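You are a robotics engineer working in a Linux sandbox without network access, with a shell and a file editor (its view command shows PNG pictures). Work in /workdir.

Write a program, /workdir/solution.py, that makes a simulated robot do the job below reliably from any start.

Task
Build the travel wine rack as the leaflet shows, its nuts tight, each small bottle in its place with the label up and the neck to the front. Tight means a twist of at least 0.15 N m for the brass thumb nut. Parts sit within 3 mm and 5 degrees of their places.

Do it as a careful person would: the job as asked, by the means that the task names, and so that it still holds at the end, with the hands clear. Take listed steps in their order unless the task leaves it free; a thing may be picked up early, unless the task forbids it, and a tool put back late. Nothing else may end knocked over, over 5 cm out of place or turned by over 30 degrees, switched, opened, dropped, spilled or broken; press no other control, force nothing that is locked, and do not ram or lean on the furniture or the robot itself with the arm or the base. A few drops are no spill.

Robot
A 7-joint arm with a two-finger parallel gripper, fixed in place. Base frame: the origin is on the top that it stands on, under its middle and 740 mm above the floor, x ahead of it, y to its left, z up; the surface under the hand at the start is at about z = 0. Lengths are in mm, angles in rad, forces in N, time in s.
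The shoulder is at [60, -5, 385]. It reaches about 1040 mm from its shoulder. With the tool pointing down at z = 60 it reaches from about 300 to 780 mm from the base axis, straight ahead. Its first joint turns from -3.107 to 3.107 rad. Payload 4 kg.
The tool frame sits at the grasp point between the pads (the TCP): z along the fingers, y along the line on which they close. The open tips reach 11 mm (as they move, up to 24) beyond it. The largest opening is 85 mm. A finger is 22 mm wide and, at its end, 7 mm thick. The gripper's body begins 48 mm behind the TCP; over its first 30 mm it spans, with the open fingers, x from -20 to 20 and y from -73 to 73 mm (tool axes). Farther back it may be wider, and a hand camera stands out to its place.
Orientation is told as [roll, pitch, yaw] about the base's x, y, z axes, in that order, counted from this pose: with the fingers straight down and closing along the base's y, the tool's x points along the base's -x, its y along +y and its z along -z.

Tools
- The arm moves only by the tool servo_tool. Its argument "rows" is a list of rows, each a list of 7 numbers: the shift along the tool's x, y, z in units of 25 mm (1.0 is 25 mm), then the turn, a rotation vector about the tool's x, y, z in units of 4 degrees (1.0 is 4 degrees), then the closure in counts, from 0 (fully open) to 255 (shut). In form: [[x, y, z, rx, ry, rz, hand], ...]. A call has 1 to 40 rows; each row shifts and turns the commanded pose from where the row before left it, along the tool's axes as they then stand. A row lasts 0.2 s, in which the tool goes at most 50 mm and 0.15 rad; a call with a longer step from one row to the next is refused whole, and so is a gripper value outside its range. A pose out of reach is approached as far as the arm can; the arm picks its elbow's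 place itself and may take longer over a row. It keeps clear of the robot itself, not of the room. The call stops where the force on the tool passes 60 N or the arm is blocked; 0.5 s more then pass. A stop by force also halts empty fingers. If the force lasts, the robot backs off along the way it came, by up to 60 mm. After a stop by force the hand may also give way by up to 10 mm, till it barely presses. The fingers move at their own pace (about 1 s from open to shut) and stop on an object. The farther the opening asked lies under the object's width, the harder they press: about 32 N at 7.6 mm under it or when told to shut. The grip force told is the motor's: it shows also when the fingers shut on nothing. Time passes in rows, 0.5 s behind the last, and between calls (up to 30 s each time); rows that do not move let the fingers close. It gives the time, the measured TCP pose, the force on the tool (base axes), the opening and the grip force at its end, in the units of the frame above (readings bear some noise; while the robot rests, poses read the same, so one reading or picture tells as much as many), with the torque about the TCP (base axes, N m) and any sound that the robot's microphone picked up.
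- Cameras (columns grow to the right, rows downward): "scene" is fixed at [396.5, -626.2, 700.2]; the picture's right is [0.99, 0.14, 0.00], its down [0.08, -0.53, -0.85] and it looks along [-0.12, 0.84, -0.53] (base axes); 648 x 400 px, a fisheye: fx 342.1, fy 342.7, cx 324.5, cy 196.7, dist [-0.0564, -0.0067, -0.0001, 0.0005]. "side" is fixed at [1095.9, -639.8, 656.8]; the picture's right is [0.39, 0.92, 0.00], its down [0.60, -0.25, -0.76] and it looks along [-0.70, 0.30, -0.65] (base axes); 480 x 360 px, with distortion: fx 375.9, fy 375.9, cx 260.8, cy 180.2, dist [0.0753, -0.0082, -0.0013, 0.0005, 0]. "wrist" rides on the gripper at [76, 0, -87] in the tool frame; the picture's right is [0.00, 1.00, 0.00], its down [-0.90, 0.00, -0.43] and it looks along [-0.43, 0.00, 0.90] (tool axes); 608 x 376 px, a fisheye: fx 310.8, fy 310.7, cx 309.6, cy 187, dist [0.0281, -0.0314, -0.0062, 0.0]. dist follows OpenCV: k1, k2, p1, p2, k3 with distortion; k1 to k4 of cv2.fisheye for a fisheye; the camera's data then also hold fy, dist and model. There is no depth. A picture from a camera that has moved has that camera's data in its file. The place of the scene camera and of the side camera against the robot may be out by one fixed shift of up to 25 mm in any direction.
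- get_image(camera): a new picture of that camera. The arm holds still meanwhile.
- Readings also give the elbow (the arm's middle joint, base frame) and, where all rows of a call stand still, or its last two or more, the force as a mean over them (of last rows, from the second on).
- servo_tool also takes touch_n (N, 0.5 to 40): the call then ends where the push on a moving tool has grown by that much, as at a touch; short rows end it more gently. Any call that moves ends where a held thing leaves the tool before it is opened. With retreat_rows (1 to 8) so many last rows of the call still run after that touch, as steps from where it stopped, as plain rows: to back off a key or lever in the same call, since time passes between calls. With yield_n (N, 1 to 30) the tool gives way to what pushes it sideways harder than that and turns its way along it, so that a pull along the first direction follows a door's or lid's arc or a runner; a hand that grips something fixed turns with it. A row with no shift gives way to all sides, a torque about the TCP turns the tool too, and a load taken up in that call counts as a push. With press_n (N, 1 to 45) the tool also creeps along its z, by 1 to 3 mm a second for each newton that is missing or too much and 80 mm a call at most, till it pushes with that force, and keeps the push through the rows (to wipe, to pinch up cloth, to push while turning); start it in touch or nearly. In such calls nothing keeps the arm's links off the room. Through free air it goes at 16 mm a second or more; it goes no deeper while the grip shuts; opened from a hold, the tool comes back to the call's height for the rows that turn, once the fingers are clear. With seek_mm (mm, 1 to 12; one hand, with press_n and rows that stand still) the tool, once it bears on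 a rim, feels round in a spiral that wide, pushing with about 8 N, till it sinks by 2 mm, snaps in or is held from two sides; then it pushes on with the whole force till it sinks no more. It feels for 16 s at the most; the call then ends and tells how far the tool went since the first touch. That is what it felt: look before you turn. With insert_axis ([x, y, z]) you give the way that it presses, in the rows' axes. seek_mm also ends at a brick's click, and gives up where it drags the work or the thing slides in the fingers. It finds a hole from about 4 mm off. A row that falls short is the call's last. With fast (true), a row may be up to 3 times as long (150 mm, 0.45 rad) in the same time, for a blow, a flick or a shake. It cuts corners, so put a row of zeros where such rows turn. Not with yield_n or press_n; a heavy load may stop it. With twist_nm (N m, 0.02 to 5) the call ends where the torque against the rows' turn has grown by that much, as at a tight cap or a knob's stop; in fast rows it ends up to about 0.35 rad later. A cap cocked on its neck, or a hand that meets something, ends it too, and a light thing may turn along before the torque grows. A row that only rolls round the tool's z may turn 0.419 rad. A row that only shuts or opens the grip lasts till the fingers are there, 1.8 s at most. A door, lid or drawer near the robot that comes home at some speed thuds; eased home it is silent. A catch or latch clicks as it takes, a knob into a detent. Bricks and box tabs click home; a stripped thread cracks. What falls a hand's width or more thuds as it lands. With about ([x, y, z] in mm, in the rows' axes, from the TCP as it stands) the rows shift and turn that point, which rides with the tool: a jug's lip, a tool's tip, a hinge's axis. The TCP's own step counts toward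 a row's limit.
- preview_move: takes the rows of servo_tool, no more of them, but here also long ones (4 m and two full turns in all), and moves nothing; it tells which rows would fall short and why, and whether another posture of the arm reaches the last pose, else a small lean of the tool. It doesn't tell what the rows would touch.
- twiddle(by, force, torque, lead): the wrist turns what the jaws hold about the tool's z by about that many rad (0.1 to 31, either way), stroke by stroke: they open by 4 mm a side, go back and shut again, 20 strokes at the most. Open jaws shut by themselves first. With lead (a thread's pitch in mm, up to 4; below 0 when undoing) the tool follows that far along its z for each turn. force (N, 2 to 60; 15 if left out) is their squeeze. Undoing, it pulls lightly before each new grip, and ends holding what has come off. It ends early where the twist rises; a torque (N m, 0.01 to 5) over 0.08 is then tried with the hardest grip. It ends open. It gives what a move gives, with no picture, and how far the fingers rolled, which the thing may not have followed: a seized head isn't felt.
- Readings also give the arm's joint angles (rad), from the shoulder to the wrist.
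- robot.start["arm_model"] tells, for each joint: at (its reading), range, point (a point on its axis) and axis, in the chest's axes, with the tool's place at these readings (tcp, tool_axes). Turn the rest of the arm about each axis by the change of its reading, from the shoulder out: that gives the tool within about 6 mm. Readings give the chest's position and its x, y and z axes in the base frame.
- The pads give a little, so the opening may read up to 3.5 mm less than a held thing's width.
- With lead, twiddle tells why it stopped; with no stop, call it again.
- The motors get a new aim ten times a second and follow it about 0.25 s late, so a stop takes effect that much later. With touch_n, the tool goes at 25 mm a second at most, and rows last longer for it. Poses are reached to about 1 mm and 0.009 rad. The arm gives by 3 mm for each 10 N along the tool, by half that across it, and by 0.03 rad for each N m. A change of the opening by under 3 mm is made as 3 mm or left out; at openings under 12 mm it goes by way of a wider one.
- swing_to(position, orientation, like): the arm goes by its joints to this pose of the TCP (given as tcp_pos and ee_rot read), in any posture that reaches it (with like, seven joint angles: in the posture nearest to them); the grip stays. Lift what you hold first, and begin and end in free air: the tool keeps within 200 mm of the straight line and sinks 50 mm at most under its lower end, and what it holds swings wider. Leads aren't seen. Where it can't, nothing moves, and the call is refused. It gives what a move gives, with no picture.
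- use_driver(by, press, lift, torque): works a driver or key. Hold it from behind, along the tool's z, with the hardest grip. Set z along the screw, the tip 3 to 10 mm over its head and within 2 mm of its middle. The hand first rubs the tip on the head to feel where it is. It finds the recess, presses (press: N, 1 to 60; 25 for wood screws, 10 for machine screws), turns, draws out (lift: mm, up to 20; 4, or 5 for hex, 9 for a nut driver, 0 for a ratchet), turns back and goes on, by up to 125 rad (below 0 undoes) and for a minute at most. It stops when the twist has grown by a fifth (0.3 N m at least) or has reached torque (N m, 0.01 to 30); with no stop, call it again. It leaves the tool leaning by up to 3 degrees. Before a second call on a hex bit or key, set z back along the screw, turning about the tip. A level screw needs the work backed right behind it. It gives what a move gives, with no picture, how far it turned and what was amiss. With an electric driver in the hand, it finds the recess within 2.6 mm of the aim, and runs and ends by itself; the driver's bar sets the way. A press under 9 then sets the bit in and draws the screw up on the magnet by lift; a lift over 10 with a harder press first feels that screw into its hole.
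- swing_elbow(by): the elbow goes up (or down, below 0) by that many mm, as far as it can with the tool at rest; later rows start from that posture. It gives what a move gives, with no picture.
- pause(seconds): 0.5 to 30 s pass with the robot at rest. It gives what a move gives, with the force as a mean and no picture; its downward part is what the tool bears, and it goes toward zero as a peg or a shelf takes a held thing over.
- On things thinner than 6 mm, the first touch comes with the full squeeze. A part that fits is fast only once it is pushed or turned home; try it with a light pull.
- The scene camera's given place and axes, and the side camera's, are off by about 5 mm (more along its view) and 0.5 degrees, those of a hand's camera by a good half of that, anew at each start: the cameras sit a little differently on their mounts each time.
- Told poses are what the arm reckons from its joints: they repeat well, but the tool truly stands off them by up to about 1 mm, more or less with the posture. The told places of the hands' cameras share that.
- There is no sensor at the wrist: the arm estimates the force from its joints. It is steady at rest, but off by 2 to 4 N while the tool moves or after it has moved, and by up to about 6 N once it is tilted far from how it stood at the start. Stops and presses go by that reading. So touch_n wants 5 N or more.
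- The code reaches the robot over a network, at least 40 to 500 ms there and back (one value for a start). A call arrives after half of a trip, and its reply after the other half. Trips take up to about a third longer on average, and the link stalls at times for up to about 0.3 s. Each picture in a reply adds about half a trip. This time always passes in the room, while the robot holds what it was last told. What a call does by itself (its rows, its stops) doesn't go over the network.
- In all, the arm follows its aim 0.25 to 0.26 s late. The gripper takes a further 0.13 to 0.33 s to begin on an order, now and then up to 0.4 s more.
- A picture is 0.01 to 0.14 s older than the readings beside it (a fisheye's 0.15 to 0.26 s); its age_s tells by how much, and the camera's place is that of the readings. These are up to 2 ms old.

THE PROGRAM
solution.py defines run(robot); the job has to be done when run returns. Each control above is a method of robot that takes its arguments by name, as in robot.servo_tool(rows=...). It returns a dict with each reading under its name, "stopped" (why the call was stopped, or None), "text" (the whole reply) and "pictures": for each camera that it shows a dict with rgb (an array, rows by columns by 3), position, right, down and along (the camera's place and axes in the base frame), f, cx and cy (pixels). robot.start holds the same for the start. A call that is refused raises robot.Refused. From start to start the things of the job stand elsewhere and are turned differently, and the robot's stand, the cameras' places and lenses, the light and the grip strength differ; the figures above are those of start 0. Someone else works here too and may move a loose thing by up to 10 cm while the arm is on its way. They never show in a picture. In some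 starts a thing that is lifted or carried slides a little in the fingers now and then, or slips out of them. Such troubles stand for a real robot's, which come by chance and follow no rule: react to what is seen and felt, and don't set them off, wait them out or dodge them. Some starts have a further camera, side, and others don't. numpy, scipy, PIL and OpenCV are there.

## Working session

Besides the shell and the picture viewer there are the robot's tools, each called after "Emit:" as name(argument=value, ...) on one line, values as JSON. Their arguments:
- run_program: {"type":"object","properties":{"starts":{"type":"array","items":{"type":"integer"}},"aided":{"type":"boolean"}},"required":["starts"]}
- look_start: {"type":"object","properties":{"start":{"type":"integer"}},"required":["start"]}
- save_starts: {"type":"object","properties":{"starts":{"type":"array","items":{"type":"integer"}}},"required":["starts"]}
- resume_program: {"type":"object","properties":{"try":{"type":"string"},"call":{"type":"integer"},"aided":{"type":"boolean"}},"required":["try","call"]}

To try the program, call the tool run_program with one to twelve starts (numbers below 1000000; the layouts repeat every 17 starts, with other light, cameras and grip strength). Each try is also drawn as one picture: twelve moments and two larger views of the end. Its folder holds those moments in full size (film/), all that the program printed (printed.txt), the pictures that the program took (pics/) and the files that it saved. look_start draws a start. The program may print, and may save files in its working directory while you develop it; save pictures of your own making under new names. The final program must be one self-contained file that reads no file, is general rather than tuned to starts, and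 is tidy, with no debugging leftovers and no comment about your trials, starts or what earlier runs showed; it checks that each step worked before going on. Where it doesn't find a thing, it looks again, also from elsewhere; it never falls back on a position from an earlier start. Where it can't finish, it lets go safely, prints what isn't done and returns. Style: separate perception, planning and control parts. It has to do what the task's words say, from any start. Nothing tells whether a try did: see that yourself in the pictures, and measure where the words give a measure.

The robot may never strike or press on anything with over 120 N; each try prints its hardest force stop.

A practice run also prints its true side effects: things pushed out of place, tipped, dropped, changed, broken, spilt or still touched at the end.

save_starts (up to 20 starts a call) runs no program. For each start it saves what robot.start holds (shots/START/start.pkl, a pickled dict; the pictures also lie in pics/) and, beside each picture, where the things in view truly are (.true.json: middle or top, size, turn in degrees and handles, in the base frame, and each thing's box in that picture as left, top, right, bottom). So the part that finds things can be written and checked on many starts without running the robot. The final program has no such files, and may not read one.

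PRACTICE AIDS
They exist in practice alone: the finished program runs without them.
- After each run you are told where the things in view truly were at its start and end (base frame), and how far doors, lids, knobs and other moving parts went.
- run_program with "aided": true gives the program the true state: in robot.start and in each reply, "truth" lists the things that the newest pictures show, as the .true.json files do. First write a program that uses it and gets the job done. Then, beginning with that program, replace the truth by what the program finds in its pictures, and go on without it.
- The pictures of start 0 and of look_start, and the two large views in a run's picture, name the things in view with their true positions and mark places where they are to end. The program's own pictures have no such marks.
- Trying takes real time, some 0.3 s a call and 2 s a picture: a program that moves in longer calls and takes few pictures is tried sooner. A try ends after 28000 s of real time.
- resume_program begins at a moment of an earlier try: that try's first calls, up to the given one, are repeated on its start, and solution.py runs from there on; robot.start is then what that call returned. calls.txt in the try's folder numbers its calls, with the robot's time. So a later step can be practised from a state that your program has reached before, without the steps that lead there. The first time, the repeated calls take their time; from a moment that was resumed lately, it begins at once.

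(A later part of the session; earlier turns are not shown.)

```bash
cd /workdir && cat b.sh && wc -l src/*.py && cat src/a_head.py src/b_cam.py src/c_shapes.py
```

```text
#!/bin/bash
cd /workdir; cat src/[a-z]_*.py "$@" > solution.py; python3 -m py_compile solution.py
  181 src/a_head.py
   75 src/b_cam.py
  227 src/c_shapes.py
  131 src/d_fit.py
  181 src/f_find.py
  144 src/g_scene.py
   77 src/m_plan.py
  386 src/n_grasp.py
  128 src/p_arm.py
  142 src/q_survey.py
  317 src/r_handle.py
  129 src/s_job.py
 2118 total
"""Builds the travel wine rack: rails, bottles, spacers, rails, nuts, bottles.

The file has five parts: what is known of the parts and the hand, perception,
planning, control, and the job itself.  Lengths are in mm, angles in rad.
"""
from contextlib import suppress
from functools import lru_cache
from heapq import heappop, heappush
from itertools import combinations, groupby, product, takewhile

import cv2
import numpy as np
from scipy import ndimage
from scipy.spatial import ConvexHull
from scipy.spatial.transform import Rotation

# =============================================================================
# Knowledge: the kit, the leaflet and the hand
# =============================================================================
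# The rack's frame: origin on the table under the slab's middle, x to the right
# and y to the back as seen from the front, which bears the brass strip.
SLAB = np.array([270.0, 150.0, 16.0])
ROD_X, ROD_Y, ROD_R, ROD_TOP = 118.0, 40.0, 3.0, 136.0
STRIP_HALF = 65.0

# A rail's frame: origin under its middle, x along it.
RAIL = np.array([260.0, 16.0, 30.0])
HOLE_R = 3.3
CRADLE_PITCH, CRADLE_R, CRADLE_DEPTH = 68.0, 25.0, 12.0

# Spacers and nuts have their origin under their middle.
SPACER_R, SPACER_H, BORE_R = 7.3, 52.0, 3.7
NUT_R, NUT_H, NUT_WALL = 10.5, 22.0, 12.0
THREAD_PITCH = 1.0

# A bottle's frame: origin in its middle, x to the neck, z through the label.
BOTTLE_R, BOTTLE_HALF, CAP_R = 24.5, 95.0, 12.6
LABEL_X, LABEL_ARC = (-65.0, 10.0), 1.17
SHOULDER_X, CAP_X = 24.0, 55.0
BOTTLE_BALANCE = -20.0

# The leaflet: the heights of the tiers, and the bottles from left to right.
LOWER_Z = SLAB[2]
SPACER_Z = LOWER_Z + RAIL[2]
UPPER_Z = SPACER_Z + SPACER_H
NUT_Z = UPPER_Z + RAIL[2]
LOWER_ROW, UPPER_ROW = ("red", "white", "blue"), ("yellow", "green", "purple")
BOTTLE_Y, BOTTLE_OVER_RAIL = -37.0, RAIL[2] - CRADLE_DEPTH + BOTTLE_R

# In the trays, the spacers stand on pegs.
TRAY_Z, RIM_Z = 5.0, 12.0
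PEG_R, PEG_H = 3.0, 14.0

TOOL_DOWN = np.diag([-1.0, 1.0, -1.0])
UP = np.array([0.0, 0.0, 1.0])


class Trouble(Exception):
    """A step that could not be done."""


class Mishap(Trouble):
    """Something went wrong that another try may put right."""


def turn(vector):
    return Rotation.from_rotvec(vector).as_matrix()


def unit(vector):
    return vector / np.linalg.norm(vector)


def wrap(angle, period=2 * np.pi):
    return (angle + period / 2) % period - period / 2


class Pose:
    """A rigid placement.  Called on points, it carries them to the outer frame."""

    def __init__(self, p=(0, 0, 0), R=np.eye(3)):
        self.p, self.R = np.array(p, float), np.array(R, float)

    @staticmethod
    def flat(x, y, z, yaw=0.0):
        return Pose([x, y, z], turn([0, 0, yaw]))

    def __call__(self, points):
        return np.asarray(points, float) @ self.R.T + self.p

    def __matmul__(self, other):
        return Pose(self(other.p), self.R @ other.R)

    @property
    def inverse(self):
        return Pose(-self.R.T @ self.p, self.R.T)

    @property
    def yaw(self):
        return np.arctan2(self.R[1, 0], self.R[0, 0])

    def shifted(self, by):
        return Pose(self.p + by, self.R)

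    def nudged(self, step):
        """This pose, shifted and turned along its own axes."""
        return self @ Pose(step[:3], turn(step[3:6]))

    def step_to(self, other):
        rel = self.inverse @ other
        return np.concatenate([rel.p, Rotation.from_matrix(rel.R).as_rotvec()])


def box(xs, ys, zs):
    return np.array([[x, y, z] for x in xs for y in ys for z in zs], float)


def spokes(first, last, count):
    angles = np.linspace(first, last, count)
    return np.column_stack([np.cos(angles), np.sin(angles), np.zeros(count)])


def turned(*rings):
    """The corners of a body of revolution round z, from (radius, z) pairs."""
    return np.vstack([radius * spokes(0, 2 * np.pi, 17)[1:] + z * UP for radius, z in rings])


class Solid:
    """A convex body, given by its corners."""

    def __init__(self, corners):
        self.corners = corners
        faces = np.unique(ConvexHull(corners).equations.round(5), axis=0)
        self.normals, self.levels = faces[:, :3], faces[:, 3]

    def distance(self, points):
        return (self.normals @ points.T + self.levels[:, None]).max(0)

    def skin(self, spacing):
        """Points all over its surface."""
        grid = box(*(np.linspace(low, high, int((high - low) / spacing) + 2)
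                     for low, high in zip(self.corners.min(0), self.corners.max(0))))
        heights = grid @ self.normals.T + self.levels
        onto = grid - heights.max(1)[:, None] * self.normals[heights.argmax(1)]
        return onto[np.abs(heights.max(1)) < spacing / 2]

    def crosses(self, start, ends, margin):
        """Which of the lines from start to these ends come within the margin."""
        rate = (ends - start) @ self.normals.T + 1e-9
        share = (margin - self.normals @ start - self.levels) / rate
        return np.where(rate < 0, share, 0).max(1) < np.where(rate > 0, share, 1).min(1)


def tip_reach(opening):
    """How far the fingertips reach beyond the TCP at this opening."""
    return np.sqrt(57.3 ** 2 - (opening / 2 - 5.6) ** 2) - 32.9


def finger_hulls(opening):
    """The fingers and their knuckles as convex point sets in the tool frame."""
    half, tip = opening / 2, tip_reach(opening)
    hulls = []
    for side in (-1, 1):
        hulls.append(np.vstack([box((-11, 11), (side * half, side * (half + 7.5)), (tip, tip - 38)),
                                box((-8, 8), (side * (half + 13.7),), (tip - 9, tip - 38))]))
        hulls.append(np.vstack([box((-14, 14), (side * half, side * (half + 14)), (tip - 38,)),
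                                box((-12, 12), (side * (half + 31),), (tip - 46,)),
                                box((-20, 20), (side * 8, side * 66), (-80,))]))
    return hulls


def body_hulls():
    """The gripper's body and wrist, the camera, and the two boxes beside it."""
    return [turned((36, -70), (46, -100), (46, -280)), box((62, 98), (-14, 14), (-80, -135)),
            box((30, 80), (-48, 48), (-135, -190)), box((-65, -35), (-20, 20), (-95, -145))]


@lru_cache(None)
def hand_solids(opening):
    """The room that the hand takes up on the last of its way in, in the tool frame."""
    return [Solid(np.vstack([hull, hull - 30 * UP])) for hull in finger_hulls(opening) + body_hulls()]

# =============================================================================
# Perception: pictures
# =============================================================================
def told_camera(picture):
    u, _, vt = np.linalg.svd(np.array([picture[k] for k in ("right", "down", "along")], float).T)
    return Pose(picture["position"], u @ vt)


class View:
    """One picture of the wrist camera, with the tool's pose when it was taken
    and the camera's mount, which is its pose in the tool frame."""

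    def __init__(self, picture, tool, opening, mount):
        self.rgb = np.ascontiguousarray(picture["rgb"][..., :3])
        self.focal = np.array([picture["f"], picture.get("fy", picture["f"])], float)
        self.centre = np.array([picture["cx"], picture["cy"]], float)
        self.dist = np.array(picture.get("dist", [0, 0, 0, 0]), float)
        self.tool, self.opening = tool, opening
        self.remount(mount)
        r, g, b = np.moveaxis(self.rgb.astype(np.float32), 2, 0)
        self.channels = np.dstack([(r + 2 * g + b) / 4, r - g, (r + g) / 2 - b])
        self.free = self._lens_mask() & ~self.covered([tool(h) for h in finger_hulls(opening)], 4)

    def remount(self, mount):
        self.mount, self.camera = mount, self.tool @ mount

    def _stretch(self, angle):
        return 1 + sum(k * angle ** (2 * i + 2) for i, k in enumerate(self.dist))

    def project(self, points):
        q = (np.asarray(points, float) - self.camera.p) @ self.camera.R
        radius = np.maximum(np.hypot(q[..., 0], q[..., 1]), 1e-9)
        angle = np.minimum(np.arctan2(radius, q[..., 2]), 1.3)
        return self.centre + self.focal * q[..., :2] * (angle * self._stretch(angle) / radius)[..., None]

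    def rays(self, pixels):
        q = (np.asarray(pixels, float) - self.centre) / self.focal
        radius = np.maximum(np.hypot(q[..., 0], q[..., 1]), 1e-9)
        angle = radius
        for _ in range(8):
            angle = radius / self._stretch(angle)
        local = np.concatenate([q * (np.sin(angle) / radius)[..., None], np.cos(angle)[..., None]], -1)
        return local @ self.camera.R.T

    def on_level(self, pixels, z):
        rays = self.rays(pixels)
        return self.camera.p + rays * ((z - self.camera.p[2]) / rays[..., 2])[..., None]

    def _lens_mask(self):
        rows, cols = np.indices(self.rgb.shape[:2])
        mask = np.hypot(cols - self.centre[0], rows - self.centre[1]) < 0.98 * self.focal[0]
        mask[:3] = mask[-3:] = False
        mask[:, :3] = mask[:, -3:] = False
        return mask

    def covered(self, hulls, margin=2):
        """The pixels behind which these convex point sets stand."""
        mask = np.zeros(self.rgb.shape[:2], np.uint8)
        for hull in hulls:
            pixels = self.project(hull).astype(np.float32)
            cv2.fillConvexPoly(mask, np.round(cv2.convexHull(pixels)).astype(np.int32), 1)
        return cv2.dilate(mask, np.ones((2 * margin + 1,) * 2, np.uint8)) > 0

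    def sample(self, image, pixels):
        flat = pixels.reshape(-1, pixels.shape[-2], 2).astype(np.float32)
        values = cv2.remap(image, flat[..., 0], flat[..., 1], cv2.INTER_LINEAR, borderMode=cv2.BORDER_REPLICATE)
        return values.reshape(pixels.shape[:-1] + image.shape[2:])

    @staticmethod
    def inside(mask, pixels):
        col, row = np.moveaxis(np.round(pixels).astype(int), -1, 0)
        within = (col >= 0) & (col < mask.shape[1]) & (row >= 0) & (row < mask.shape[0])
        return within & mask[np.clip(row, 0, mask.shape[0] - 1), np.clip(col, 0, mask.shape[1] - 1)]


# =============================================================================
# Perception: the outlines that the parts show to an eye, in their own frames
# =============================================================================
ROD_FEET = box((-ROD_X, ROD_X), (-ROD_Y, ROD_Y), (0,))
LYING = Pose(R=[[0, 0, 1], [0, -1, 0], [1, 0, 0]])


class Edge:
    """A curve of a part.  `out` points away from the part, where it is a border."""

    def __init__(self, points, out=None, weight=1.0, tag=""):
        self.points, self.weight, self.tag = np.asarray(points, float), weight, tag
        self.out = np.zeros_like(self.points) + (0 if out is None else out)


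def line(a, b, spacing=2.0):
    count = max(3, int(np.linalg.norm(np.subtract(b, a)) / spacing))
    return np.linspace(a, b, count)


def grazing(eye, radius):
    """The bearing of an eye from the z axis, and half the arc it sees of a cylinder."""
    return np.arctan2(eye[1], eye[0]), np.arccos(min(1.0, radius / max(np.hypot(eye[0], eye[1]), 1e-6)))


def flanks(eye, radius, low, high, spacing=1.5, **how):
    """The two side lines of a cylinder round the z axis."""
    bearing, half = grazing(eye, radius)
    if half < 0.5:
        return []
    return [Edge(line(low * UP, high * UP, spacing) + radius * out, out, **how)
            for out in spokes(bearing - half, bearing + half, 2)]


def rim(radius, z, first=0.0, last=2 * np.pi, border=1.0, spacing=1.2, **how):
    out = spokes(first, last, max(5, int(radius * (last - first) / spacing)))
    return Edge(radius * out + z * UP, border * out, **how)


def near_rim(eye, radius, z, share=0.85, **how):
    bearing, half = grazing(eye, radius)
    return [rim(radius, z, bearing - share * half, bearing + share * half, **how)] if half > 0.5 else []


def placed(edges, pose):
    return [Edge(pose(e.points), e.out @ pose.R.T, e.weight, e.tag) for e in edges]


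def rod_edges(eye, low=SLAB[2] + 3, spacing=2.0):
    bearing, _ = grazing(eye, ROD_R)
    tip = rim(ROD_R - 0.3, ROD_TOP - 0.3, bearing + 1.8, bearing + 2 * np.pi - 1.8, spacing=0.8, tag="tip")
    return flanks(eye, ROD_R, low, ROD_TOP - 1, spacing, tag="rod") + [tip]


def stub_edges(eye):
    """What stands out of an upper rail of a rod."""
    return rod_edges(eye, NUT_Z + 0.5, 0.8) + near_rim(eye, HOLE_R, NUT_Z, spacing=0.8, tag="hole")


def base_edges(eye):
    x, y, z = SLAB * [0.5, 0.5, 1]
    edges = []
    for s in (-1, 1):
        edges.append(Edge(line([4 - x, s * y, z], [x - 4, s * y, z], 3), [0, s, 0], tag="slab"))
        edges.append(Edge(line([s * x, 4 - y, z], [s * x, y - 4, z], 3), [s, 0, 0], tag="slab"))
    for foot in ROD_FEET:
        edges += placed(rod_edges(eye - foot), Pose(foot))
    return edges


def rail_top(x):
    """The height of a rail's top along it."""
    across = np.abs(x - CRADLE_PITCH * np.clip(np.round(x / CRADLE_PITCH), -1, 1))
    hollow = np.sqrt(np.maximum(CRADLE_R ** 2 - across ** 2, 0)) - CRADLE_R + CRADLE_DEPTH
    return RAIL[2] - np.maximum(hollow, 0)


def rail_edges(eye):
    x, y, z = RAIL * [0.5, 0.5, 1]
    xs = np.linspace(2 - x, x - 2, 130)
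    lip = np.sqrt(CRADLE_R ** 2 - (CRADLE_R - CRADLE_DEPTH) ** 2)
    top_seen = eye[2] - z > 0.25 * abs(eye[1])
    edges = []
    for s in (-1, 1):
        top = np.column_stack([xs, np.full(len(xs), s * y), rail_top(xs)])
        if s * eye[1] > y + 0.05 * eye[2]:
            edges.append(Edge(top, weight=0.5, tag="ridge") if top_seen else Edge(top, UP, tag="ridge"))
            edges.append(Edge(line([2 - x, s * y, 0], [x - 2, s * y, 0]), -UP, 0.5, "foot"))
            if not top_seen:
                edges += [Edge(line([end, s * y, 2], [end, s * y, z - 2], 1), [end, 0, 0], tag="end") for end in (-x, x)]
        elif top_seen:
            edges.append(Edge(top, [0, s, 0], tag="top"))
        if top_seen:
            if s * eye[0] < x:
                edges.append(Edge(line([s * x, 1.5 - y, z], [s * x, y - 1.5, z], 1.5), [s, 0, 0], tag="end"))
            edges += placed([rim(HOLE_R, z, border=0, weight=1.5, tag="hole")], Pose([s * ROD_X, 0, 0]))
            for middle in (-CRADLE_PITCH, 0, CRADLE_PITCH):
                at = middle + s * lip
                edges.append(Edge(line([at, 1.5 - y, z], [at, y - 1.5, z], 1.5), tag="lip"))
    return edges


def tube_end(eye, radius, bore, z, facing):
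    """An end of a tube round the z axis, which faces up (1) or down (-1)."""
    bearing, half = grazing(eye, radius)
    if facing * (eye[2] - z) < 0.2 * np.hypot(eye[0], eye[1]):
        return [Edge(edge.points, facing * UP, 0.8, "foot") for edge in near_rim(eye, radius, z)]
    return [rim(radius, z, bearing + half, bearing + 2 * np.pi - half, tag="top"),
            rim(bore, z, border=0, weight=0.4, tag="bore")]


def spacer_edges(eye):
    return (flanks(eye, SPACER_R, 1.5, SPACER_H - 1.5, tag="flank")
            + tube_end(eye, SPACER_R, BORE_R, 0.2, -1) + tube_end(eye, SPACER_R, BORE_R, SPACER_H - 0.2, 1))


def nut_edges(eye):
    edges = flanks(eye, NUT_R, 1.5, NUT_WALL - 1, 1.2, tag="flank") + tube_end(eye, NUT_R, HOLE_R, 0.3, -1)
    radii = np.array([NUT_R, NUT_R, NUT_H - NUT_WALL])
    sight = (eye - NUT_WALL * UP) / radii
    distance = np.linalg.norm(sight)
    side = unit(np.cross(sight, UP + 1e-6))
    over = np.cross(side, sight / distance)
    arc = spokes(-0.05, np.pi + 0.05, 28)
    out = arc[:, :1] * side + arc[:, 1:2] * over
    dome = sight / distance ** 2 + out * np.sqrt(1 - distance ** -2)
    return edges + [Edge(dome * radii + NUT_WALL * UP, out, tag="dome")]


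def bottle_edges(eye):
    """Worked out with the bottle stood on its foot, its label towards x."""
    eye = LYING.inverse(eye)
    bearing, half = grazing(eye, BOTTLE_R)
    edges = flanks(eye, BOTTLE_R, 4 - BOTTLE_HALF, SHOULDER_X, 3, weight=0.5, tag="body")
    edges += flanks(eye, CAP_R, CAP_X + 2, BOTTLE_HALF - 2, 2, tag="cap")
    edges += near_rim(eye, CAP_R, CAP_X, 0.7, border=0, tag="collar")
    edges += near_rim(eye, CAP_R, BOTTLE_HALF, 0.7, border=0, tag="crown")
    edges += near_rim(eye, BOTTLE_R - 0.5, -BOTTLE_HALF, 0.7, border=0, weight=0.4, spacing=2, tag="heel")
    first, last = max(0.08 - LABEL_ARC, bearing - 0.85 * half), min(LABEL_ARC - 0.08, bearing + 0.85 * half)
    if last > first + 0.2:
        edges += [rim(BOTTLE_R, at, first, last, 0, 1.5, tag="label%d" % i) for i, at in enumerate(LABEL_X)]
    for side in (-LABEL_ARC, LABEL_ARC):
        if abs(wrap(side - bearing)) < 0.8 * half:
            seam = line((LABEL_X[0] + 2) * UP, (LABEL_X[1] - 2) * UP, 3)
            edges.append(Edge(seam + BOTTLE_R * spokes(side, side, 1), tag="seam"))
    return placed(edges, LYING)


def rail_hulls():
    x, y, z = RAIL * [0.5, 0.5, 1]
    hulls = [box((-x, x), (-y, y), (0, z - CRADLE_DEPTH))]
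    for low, high in ((-x, -89), (-47, -21), (21, 47), (89, x)):
        hulls.append(np.vstack([box((low, high), (-y, y), (z,)),
                                box((max(low - 13, -x), min(high + 13, x)), (-y, y), (z - CRADLE_DEPTH,))]))
    return hulls


class Kind:
    """A kind of part: its outline, its bulk, the height of its origin over what it
    rests on, and the angle by which it turns as its ends shift by a millimetre."""

    def __init__(self, name, outline, hulls, rest=0.0, round_=False):
        self.name, self.outline, self.rest = name, outline, rest
        self.upright, self.inside = self, Pose()
        self.solids = [Solid(hull) for hull in hulls]
        self.corners = np.vstack(hulls)
        self.swing = 0.0 if round_ else 1 / self.corners[:, 0].max()
        self.cores = np.array([hull.mean(0) for hull in hulls])
        self.skin = np.vstack([solid.skin(5.0) for solid in self.solids])
        self.bounds = Solid(box(*zip(self.corners.min(0), self.corners.max(0))))

    def toppled(self, turning, rest):
        """The same thing on its side, with the origin in its middle and x along it."""
        inside = Pose(R=turning) @ Pose(-self.bounds.corners.mean(0))
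        kind = Kind("fallen " + self.name, lambda eye: placed(self.outline(inside.inverse(eye)), inside),
                    [inside(solid.corners) for solid in self.solids], rest)
        kind.upright, kind.inside = self, inside
        return kind


BASE = Kind("base", base_edges, [box((-SLAB[0] / 2, SLAB[0] / 2), (-SLAB[1] / 2, SLAB[1] / 2), (0, SLAB[2]))]
            + [turned((ROD_R, SLAB[2]), (ROD_R, ROD_TOP)) + foot for foot in ROD_FEET])
RAILS = Kind("rail", rail_edges, rail_hulls())
SPACERS = Kind("spacer", spacer_edges, [turned((SPACER_R, 0), (SPACER_R, SPACER_H))], round_=True)
NUTS = Kind("nut", nut_edges, [turned((NUT_R, 0), (NUT_R, NUT_WALL + 2), (4, NUT_H))], round_=True)
BOTTLES = Kind("bottle", bottle_edges,
               [LYING(turned((BOTTLE_R, -BOTTLE_HALF), (BOTTLE_R, SHOULDER_X), (21, 37), (CAP_R, 48))),
                LYING(turned((CAP_R, 48), (CAP_R, BOTTLE_HALF)))], BOTTLE_R)
PEGS = Kind("peg", None, [turned((PEG_R, 0), (PEG_R, PEG_H))], round_=True)
ROUND = (SPACERS, NUTS)
FALLEN = {RAILS: RAILS.toppled(turn([-np.pi / 2, 0, 0]), RAIL[1] / 2),
          SPACERS: SPACERS.toppled(LYING.R, SPACER_R), NUTS: NUTS.toppled(LYING.R, NUT_R)}


class Part:
    """One thing on the bench."""

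    def __init__(self, kind, pose, colour=None, views=()):
        self.kind, self.pose, self.colour, self.views = kind, pose, colour, views
        self.fitted, self.slack = False, kind is NUTS

    def __str__(self):
        return " ".join(filter(None, (self.colour, self.kind.name)))

    @property
    def fallen(self):
        return self.kind is not self.kind.upright

    def overlaps(self, other):
        return min(a.clearance(b.pose(b.kind.cores)) for a, b in ((self, other), (other, self))) < 3

    def clearance(self, points, enough=15.0):
        """How near these points come to the part, up to `enough`."""
        local = self.pose.inverse(points)
        local = local[self.kind.bounds.distance(local) < enough]
        return min(solid.distance(local).min(initial=enough) for solid in self.kind.solids)

    def hides(self, eye, points):
        """Which of these points the part hides from an eye."""
        sight = points - eye
        ends = self.pose.inverse(points - 4 * sight / np.linalg.norm(sight, axis=1, keepdims=True))
        eye = self.pose.inverse(eye)
        hidden = self.kind.bounds.crosses(eye, ends, 1.0)
        if hidden.any():
            hidden[hidden] = np.any([solid.crosses(eye, ends[hidden], 1.0) for solid in self.kind.solids], 0)
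        return hidden
```

```bash
cd /workdir && cat src/d_fit.py src/f_find.py
```

```text
# =============================================================================
# Perception: fitting an outline to pictures
# =============================================================================
PROFILE_STEP = 0.5


class Probes:
    """Edge strength across a part's predicted outline in one picture."""

    def __init__(self, view, edges, pose, reach, in_the_way=()):
        self.offsets = np.arange(-reach, reach + 0.01, PROFILE_STEP)
        across = np.arange(-reach - 0.5, reach + 0.51, PROFILE_STEP)
        parts = []
        every = pose(np.vstack([edge.points for edge in edges]))
        hidden = sum((other.hides(view.camera.p, every) for other in in_the_way), np.zeros(len(every))) > 0
        for edge, unseen in zip(edges, np.split(hidden, np.cumsum([len(edge.points) for edge in edges]))):
            world = pose(edge.points)
            pixels = view.project(world)
            along = np.gradient(pixels, axis=0)
            length = np.maximum(np.linalg.norm(along, axis=1), 1e-6)
            normal = along[:, ::-1] * [1, -1] / length[:, None]
            seen = ~unseen & view.inside(view.free, pixels + 2 * normal) & view.inside(view.free, pixels - 2 * normal)
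            if seen.sum() < 3:
                continue
            profile = view.sample(view.channels, pixels[:, None] + across[:, None] * normal[:, None])
            slope = ndimage.uniform_filter1d(profile[:, 2:] - profile[:, :-2], 3, axis=0, mode="nearest")
            outward = np.sign(((view.project(world + 0.1 * edge.out @ pose.R.T) - pixels) * normal).sum(1))
            weight = edge.weight * np.minimum(length / 2, 1)
            columns = (edge.points, pixels, normal, outward, weight, np.linalg.norm(slope, axis=2),
                       np.full(len(pixels), edge.tag))
            parts.append([column[seen] for column in columns])
        self.count = sum(len(part[0]) for part in parts)
        if not self.count:
            return
        (self.points, self.pixels, self.normal, self.outward, self.weight, self.strength,
         self.tags) = (np.concatenate(column) for column in zip(*parts))
        sizes = np.array([1e-2] * 3 + [1e-4] * 3)
        self.slopes = np.column_stack([
            ((view.project(pose.nudged(step)(self.points)) - self.pixels) * self.normal).sum(1) / size
            for step, size in zip(np.diag(sizes), sizes)] + [self.outward])
        seen = view.camera.inverse @ pose
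        shifts = self.slopes[:, :3] @ seen.R.T
        turns = self.slopes[:, 3:6] @ seen.R.T + np.cross(seen.p, shifts)
        self.slopes = np.hstack([self.slopes, -shifts, -turns])

    def support(self, steps):
        """How well the picture bears out the outline after each of these steps."""
        index = np.round((steps @ self.slopes[:, :6].T - self.offsets[0]) / PROFILE_STEP).astype(int)
        level = self.strength / (self.strength + 8.0)
        level = np.pad(level - level.mean(1, keepdims=True), ((0, 0), (1, 1)))
        return level[np.arange(self.count), np.clip(index + 1, 0, level.shape[1] - 1)] @ self.weight

    def peaks(self, spread):
        """The offset and the strength of the likeliest edge on each probe."""
        s = self.strength
        is_peak = (s[:, 1:-1] >= s[:, :-2]) & (s[:, 1:-1] > s[:, 2:])
        merit = is_peak * s[:, 1:-1] * np.exp(-0.5 * (self.offsets[1:-1] / spread) ** 2)
        best, rows = merit.argmax(1) + 1, np.arange(self.count)
        a, b, c = s[rows, best - 1], s[rows, best], s[rows, best + 1]
        fine = np.clip(0.5 * (a - c) / np.minimum(a - 2 * b + c, -1e-6), -0.5, 0.5)
        return self.offsets[best] + PROFILE_STEP * fine, b * (merit.max(1) > 0)


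class Fit:
    """A pose, the share of the outline that was found there, and in how many views."""

    def __init__(self, pose, quality=0.0, views=0, doubt=np.full(6, np.inf), shares=None):
        self.pose, self.quality, self.views, self.doubt, self.shares = pose, quality, views, doubt, shares or {}


def fit_outline(shape, views, pose, slack, search=None, in_the_way=(), mount_slack=np.zeros(6)):
    """Fits a part's pose to the edges in some pictures.

    shape(eye) gives its outline, `slack` how far each of its six coordinates is
    trusted, and `search` how far to try each of them first.  The outline may look
    a little too wide or too narrow all round.  With `mount_slack`, the camera's
    mount is fitted too, and the views take the new one.
    """
    def probe(at, reach):
        found = [Probes(view, shape(at.inverse(view.camera.p)), at, reach, in_the_way) for view in views]
        return [probes for probes in found if probes.count]

    if search is not None:
        pose = search_outline(probe, pose, np.asarray(search, float))
    prior, prior_mount, bloom = pose, views[0].mount, 0.0
    firmness = 1 / np.maximum(np.hstack([slack, 0.5, mount_slack]), 1e-6) ** 2
    for spread in (9.0, 7.0, 5.0, 3.0) * bool(np.any(mount_slack)) + (2.0, 1.5, 1.2, 1.0, 1.0):
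        probes = probe(pose, max(4.0, 2 * spread))
        if not probes:
            return Fit(pose)
        offset, strength = np.concatenate([p.peaks(spread + 0.5) for p in probes], axis=1)
        slopes = np.concatenate([p.slopes for p in probes])
        weight = np.concatenate([p.weight for p in probes])
        home = np.hstack([pose.step_to(prior), 0, views[0].mount.step_to(prior_mount)])
        step = bloom * np.eye(13)[6]
        for _ in range(4):
            miss = offset - slopes @ step
            trust = weight * strength ** 2 / (strength ** 2 + 36) / (1 + (2 * miss / spread) ** 2) ** 2
            normal = (slopes.T * trust) @ slopes + np.diag(firmness)
            step = np.linalg.solve(normal, (slopes.T * trust) @ offset + firmness * home)
        pose, bloom = pose.nudged(step), step[6]
        if np.any(mount_slack):
            for view in views:
                view.remount(view.mount.nudged(step[7:]))
    found = (np.abs(miss) < 0.9) & (strength > 3)
    tags = np.concatenate([p.tags for p in probes])
    shares = {tag: found[tags == tag].mean() for tag in set(tags)}
    return Fit(pose, found @ weight / max(weight.sum(), 15), len(probes), np.sqrt(np.diag(np.linalg.inv(normal)))[:6], shares)


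def search_outline(probe, pose, search):
    """The best of a grid of poses round a guess, coarsely and then finely."""
    for _ in range(2):
        probes = probe(pose, 1.0)
        if not probes:
            break
        rates = np.percentile(np.abs(np.concatenate([p.slopes[:, :6] for p in probes])), 90, axis=0)
        spans = search * rates
        grain = max(1.0, (np.prod(2 * spans[spans > 0.5] + 1) / 4000) ** (1 / max(1, (spans > 0.5).sum())))
        counts = np.round(spans / grain).astype(int)
        axes = [np.linspace(-s, s, 2 * n + 1) if n else [0.0] for s, n in zip(search, counts)]
        steps = np.stack(np.meshgrid(*axes), -1).reshape(-1, 6)
        support = 0
        for p in probe(pose, np.ceil(min(45, np.linalg.norm(spans) + 3))):
            p.strength = ndimage.maximum_filter1d(p.strength, 2 * int(grain - 0.01) + 1, axis=1)
            support = support + p.support(steps)
        pose = pose.nudged(steps[np.argmax(support)])
        search = np.minimum(search, (grain + 1.5) / np.maximum(rates, 1e-6))
    return pose


# =============================================================================
# Perception: finding parts
# =============================================================================
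# A colour's tint is (log red/green, log green/blue).
TINTS = {"red": (0.65, -0.10), "blue": (-0.26, -0.45), "green": (-0.48, 0.24),
         "yellow": (0.05, 0.40), "purple": (0.30, -0.50), "brass": (0.11, 0.38), "walnut": (0.21, 0.10)}


def likeness(view, colour):
    """How much each pixel has of a colour, from 0 to about 1."""
    red, green, blue = np.moveaxis(np.log(view.rgb + np.float32(12)), 2, 0)
    tint, light = red - green + 1j * (green - blue), (red + green + blue) / 3
    if colour == "walnut":
        return 0.5 * (5.3 - np.maximum(light, 4.7)) - np.abs(tint - complex(*TINTS[colour])).astype(np.float32)
    if colour == "white":
        return np.clip((light - 4.9) / 0.5 - np.abs(tint) / 0.2, 0, 1)
    tint = tint / complex(*TINTS[colour])
    return np.clip(1.6 * (tint.real - 1.5 * np.abs(tint.imag)), 0, 1).astype(np.float32)


class Ground:
    """A square grid on the bench, on which several pictures are laid together."""

    def __init__(self, views, centre, half, grain):
        self.views, self.grain, self.rim = views, grain, int(170 / grain)
        steps = grain * np.arange(-int(half / grain) - self.rim, int(half / grain) + self.rim + 1)
        self.xy = np.dstack(np.meshgrid(centre[0] + steps, centre[1] + steps))
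        self.size = len(steps) - 2 * self.rim
        self.layout = lru_cache(None)(self._layout)

    def _layout(self, view, z):
        points = np.dstack([self.xy, np.full(self.xy.shape[:2], z)])
        pixels, sight = view.project(points), view.camera.p - points
        seen = ndimage.minimum_filter(view.inside(view.free, pixels), 3)
        return pixels, seen * np.maximum(sight[..., 2] / np.linalg.norm(sight, axis=2) - 0.35, 0) ** 2

    def mean(self, z, layer):
        """The mean of layer(view, pixels) over the pictures that see a cell of this level."""
        total, weights = 0.0, 1e-6
        for view in self.views:
            pixels, weight = self.layout(view, z)
            total, weights = total + layer(view, pixels) * weight, weights + weight
        return total / weights

    def colour(self, z, colour, blur):
        field = self.mean(z, lambda view, pixels: view.sample(likeness(view, colour), pixels))
        return ndimage.gaussian_filter(field.astype(np.float32), blur / self.grain)

    def edges(self, z):
        """Edges on this level as complex numbers, with twice the angle of their normal."""
        def oriented(view, pixels):
            flat = cv2.GaussianBlur(view.sample(view.channels, pixels), (0, 0), 0.7)
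            slope = (np.gradient(flat, axis=1) + 1j * np.gradient(flat, axis=0)) ** 2
            return slope.sum(2) / (np.abs(slope).sum(2) + 6.0 ** 2)
        field = self.mean(z, oriented).astype(np.complex64)
        return ndimage.gaussian_filter(field, 0.8) - ndimage.gaussian_filter(field, 5.0)

    def at(self, field, yaw, xs, ys):
        """For a part turned like this on each cell, the field at some of its points."""
        cells = np.round(Pose.flat(0, 0, 0, yaw)(box(xs, ys, (0,))) / self.grain).astype(int) + self.rim
        stack = np.stack([field[row:row + self.size, col:col + self.size] for col, row, _ in cells])
        return stack.reshape(len(xs), len(ys), self.size, self.size)

    def best(self, score, yaws, count):
        """The poses at which score(yaw) peaks, the best first."""
        top, turn_at = np.full((self.size,) * 2, -np.inf), np.zeros((self.size,) * 2)
        for yaw in yaws:
            value = score(yaw)
            turn_at[value > top] = yaw
            top = np.maximum(top, value)
        cells = np.argwhere((top >= ndimage.maximum_filter(top, int(24 / self.grain) | 1)) & (top > 0.05))
        cells = sorted(map(tuple, cells), key=lambda cell: -top[cell])[:count]
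        return [(top[cell], Pose.flat(*self.xy[self.rim + cell[0], self.rim + cell[1]], 0, turn_at[cell])) for cell in cells]

    def slabs(self, count):
        field, (x, y) = self.edges(SLAB[2]), SLAB[:2] / 2

        def score(yaw):
            long = self.at(field, yaw, np.linspace(10 - x, x - 10, 9), (-y, y)).mean((0, 1))
            short = self.at(field, yaw, (-x, x), np.linspace(10 - y, y - 10, 5)).mean((0, 1))
            return ((short - long) * np.exp(-2j * yaw)).real / 2
        return self.best(score, np.arange(0, np.pi, 0.03), count)

    def rails(self, count):
        field = self.colour(TRAY_Z + 17, "walnut", 2)

        def score(yaw):
            bar = self.at(field, yaw, np.linspace(-124, 124, 9), (-26, -19, -4, 4, 19, 26))
            middle = bar[:, 2:4].min(1)
            sides = middle - np.maximum(bar[:, :2].min(1), bar[:, 4:].min(1))
            ends = middle[[0, -1]] - self.at(field, yaw, (-142, 142), (0,))[:, 0]
            return np.tanh(np.vstack([sides, ends]) / 0.15).mean(0)
        return self.best(score, np.arange(0, np.pi, 0.035), count)

    def hole_pairs(self, count):
        """The poses of rails that would account for two small dark spots."""
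        def dark(view, pixels):
            light = np.log(view.channels[..., 0] + 12)
            filled = cv2.morphologyEx(light, cv2.MORPH_CLOSE, np.ones((9, 9), np.uint8))
            return view.sample(cv2.GaussianBlur(filled - light, (0, 0), 1), pixels)
        field = self.mean(TRAY_Z + RAIL[2] - 1, dark)
        ring = np.round(6.5 * spokes(0, 2 * np.pi, 13)[1:, :2] / self.grain).astype(int)
        field = field - np.max([np.roll(field, shift, (0, 1)) for shift in ring], 0)
        peaks = (field >= ndimage.maximum_filter(field, 5)) & (field > 0.08)
        pairs = [(min(first, second), Pose.flat(*(a + b) / 2, 0, np.arctan2(*(b - a)[::-1])))
                 for (first, a), (second, b) in combinations(zip(field[peaks], self.xy[peaks]), 2)
                 if abs(np.linalg.norm(b - a) - 2 * ROD_X) < 6]
        return [pose for _, pose in sorted(pairs, key=lambda pair: -pair[0])[:count]]

    def bottles(self, colour, count):
        field = self.colour(TRAY_Z + BOTTLE_R + 10, colour, 3)

        def score(yaw):
            cap = self.at(field, yaw, (62, 88), (0,)).mean((0, 1))
            label = self.at(field, yaw, (-58, -28, 3), (-15, 15)).mean((0, 1))
            glass = self.at(field, yaw, (-76, 20, 32), (-12, 12)).mean((0, 1))
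            return (cap + label + 2 * np.minimum(cap, label)) / 4 - glass
        return self.best(score, np.arange(0, 2 * np.pi, 0.07), count)

    def brass(self, heights, count):
        field = sum(self.colour(TRAY_Z + z, "brass", 3) for z in heights) / len(heights)
        ring = np.mean([self.at(field, yaw, (-20, 20), (0,)).mean((0, 1)) for yaw in np.arange(4) * np.pi / 4], 0)
        return self.best(lambda yaw: self.at(field, yaw, (0,), (0,))[0, 0] - ring, [0.0], count)

    def standing(self, kind, colour):
        """Poses at which a part of this kind may rest the right way up."""
        if kind is BOTTLES:
            guesses = self.bottles(colour, 2)
        elif kind is RAILS:
            guesses = self.rails(6) + [(1, pose) for pose in self.hole_pairs(8)]
        else:
            guesses = self.brass((11,) if kind is NUTS else (11, 42), 14)
        return [pose.shifted((TRAY_Z - 1.5 + kind.rest) * UP) for score, pose in guesses if score > 0.35]

    def fallen(self, kind):
        """Poses at which a part of this kind may lie on its side, or lean on something."""
        if kind is NUTS:
            return [pose @ Pose.flat(0, 0, 0, yaw) @ tilted(degrees, 17) for score, pose in self.brass((11,), 6) if score > 0.6
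                    for yaw in np.arange(8) * np.pi / 4 for degrees in (-30, 0, 30, 60)]
        colour, within, around, stances = FALLS[kind]
        level = lru_cache(None)(lambda z: self.colour(z, colour, 2))
        yaws = np.arange(0, 2 * np.pi, 4 / np.abs(within).max())

        def mean(points, yaw):
            return sum(self.at(level(6 * round(z / 6)), yaw, (x,), (y,))[0, 0] for x, y, z in points) / len(points)
        return [pose @ stance for stance in stances
                for _, pose in self.best(lambda yaw: mean(stance(within), yaw) - mean(stance(around), yaw), yaws, 6)]


def tilted(degrees, z, about=1):
    return Pose(z * UP, turn(-np.radians(degrees) * np.eye(3)[about]))


def levelled(pose):
    """This pose, rolled about its x axis till its y axis is level."""
    along = pose.R[:, 0]
    side = unit(np.cross(UP, along))
    return Pose(pose.p, np.column_stack([along, side, np.cross(along, side)]))


# For long parts that have fallen: their colour, points in them, points round them, and how they may lie.
FALLS = {SPACERS: ("brass", box(np.linspace(-21, 21, 5), (-3, 3), (0,)),
                   np.vstack([box((-18, 0, 18), (-14, 14), (0,)), box((-34, 34), (-3, 3), (0,))]),
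                   [tilted(0, 10), tilted(15, 17), tilted(35, 26), tilted(60, 34)]),
         RAILS: ("walnut", np.vstack([box((-120, -102, -34, 34, 102, 120), (-9, 9), (6,)), box((-68, 0, 68), (-9,), (6,))]),
                 np.vstack([box((-110, -34, 34, 110), (-26,), (0,)), box((-68, 0, 68), (9, 13), (6,)),
                            box((-140, 140), (0,), (0,))]),
                 [tilted(0, 13, 0), tilted(-25, 22, 0), tilted(-50, 24, 0)])}


def strip_evidence(view, base):
    """How plainly the long side that faces this view shows both ends of the strip."""
    side = np.sign(base.inverse(view.camera.p)[1])
    xs = np.outer((-1, 1), STRIP_HALF + np.array([-9, -7, -5, -3, 3, 5, 7, 9])).ravel()
    pixels = view.project(base(box(xs, (side * SLAB[1] / 2,), np.arange(0, SLAB[2]))))
    if not view.inside(view.free, pixels).all():
        return np.nan
    face = view.sample(np.log(view.rgb + np.float32(12)), pixels).reshape(2, 2, 4, -1).mean(2)
    steps = face[:, 0] - face[:, 1]
    return np.sqrt(max(np.mean(steps[0] * steps[1]), 0.0))
```

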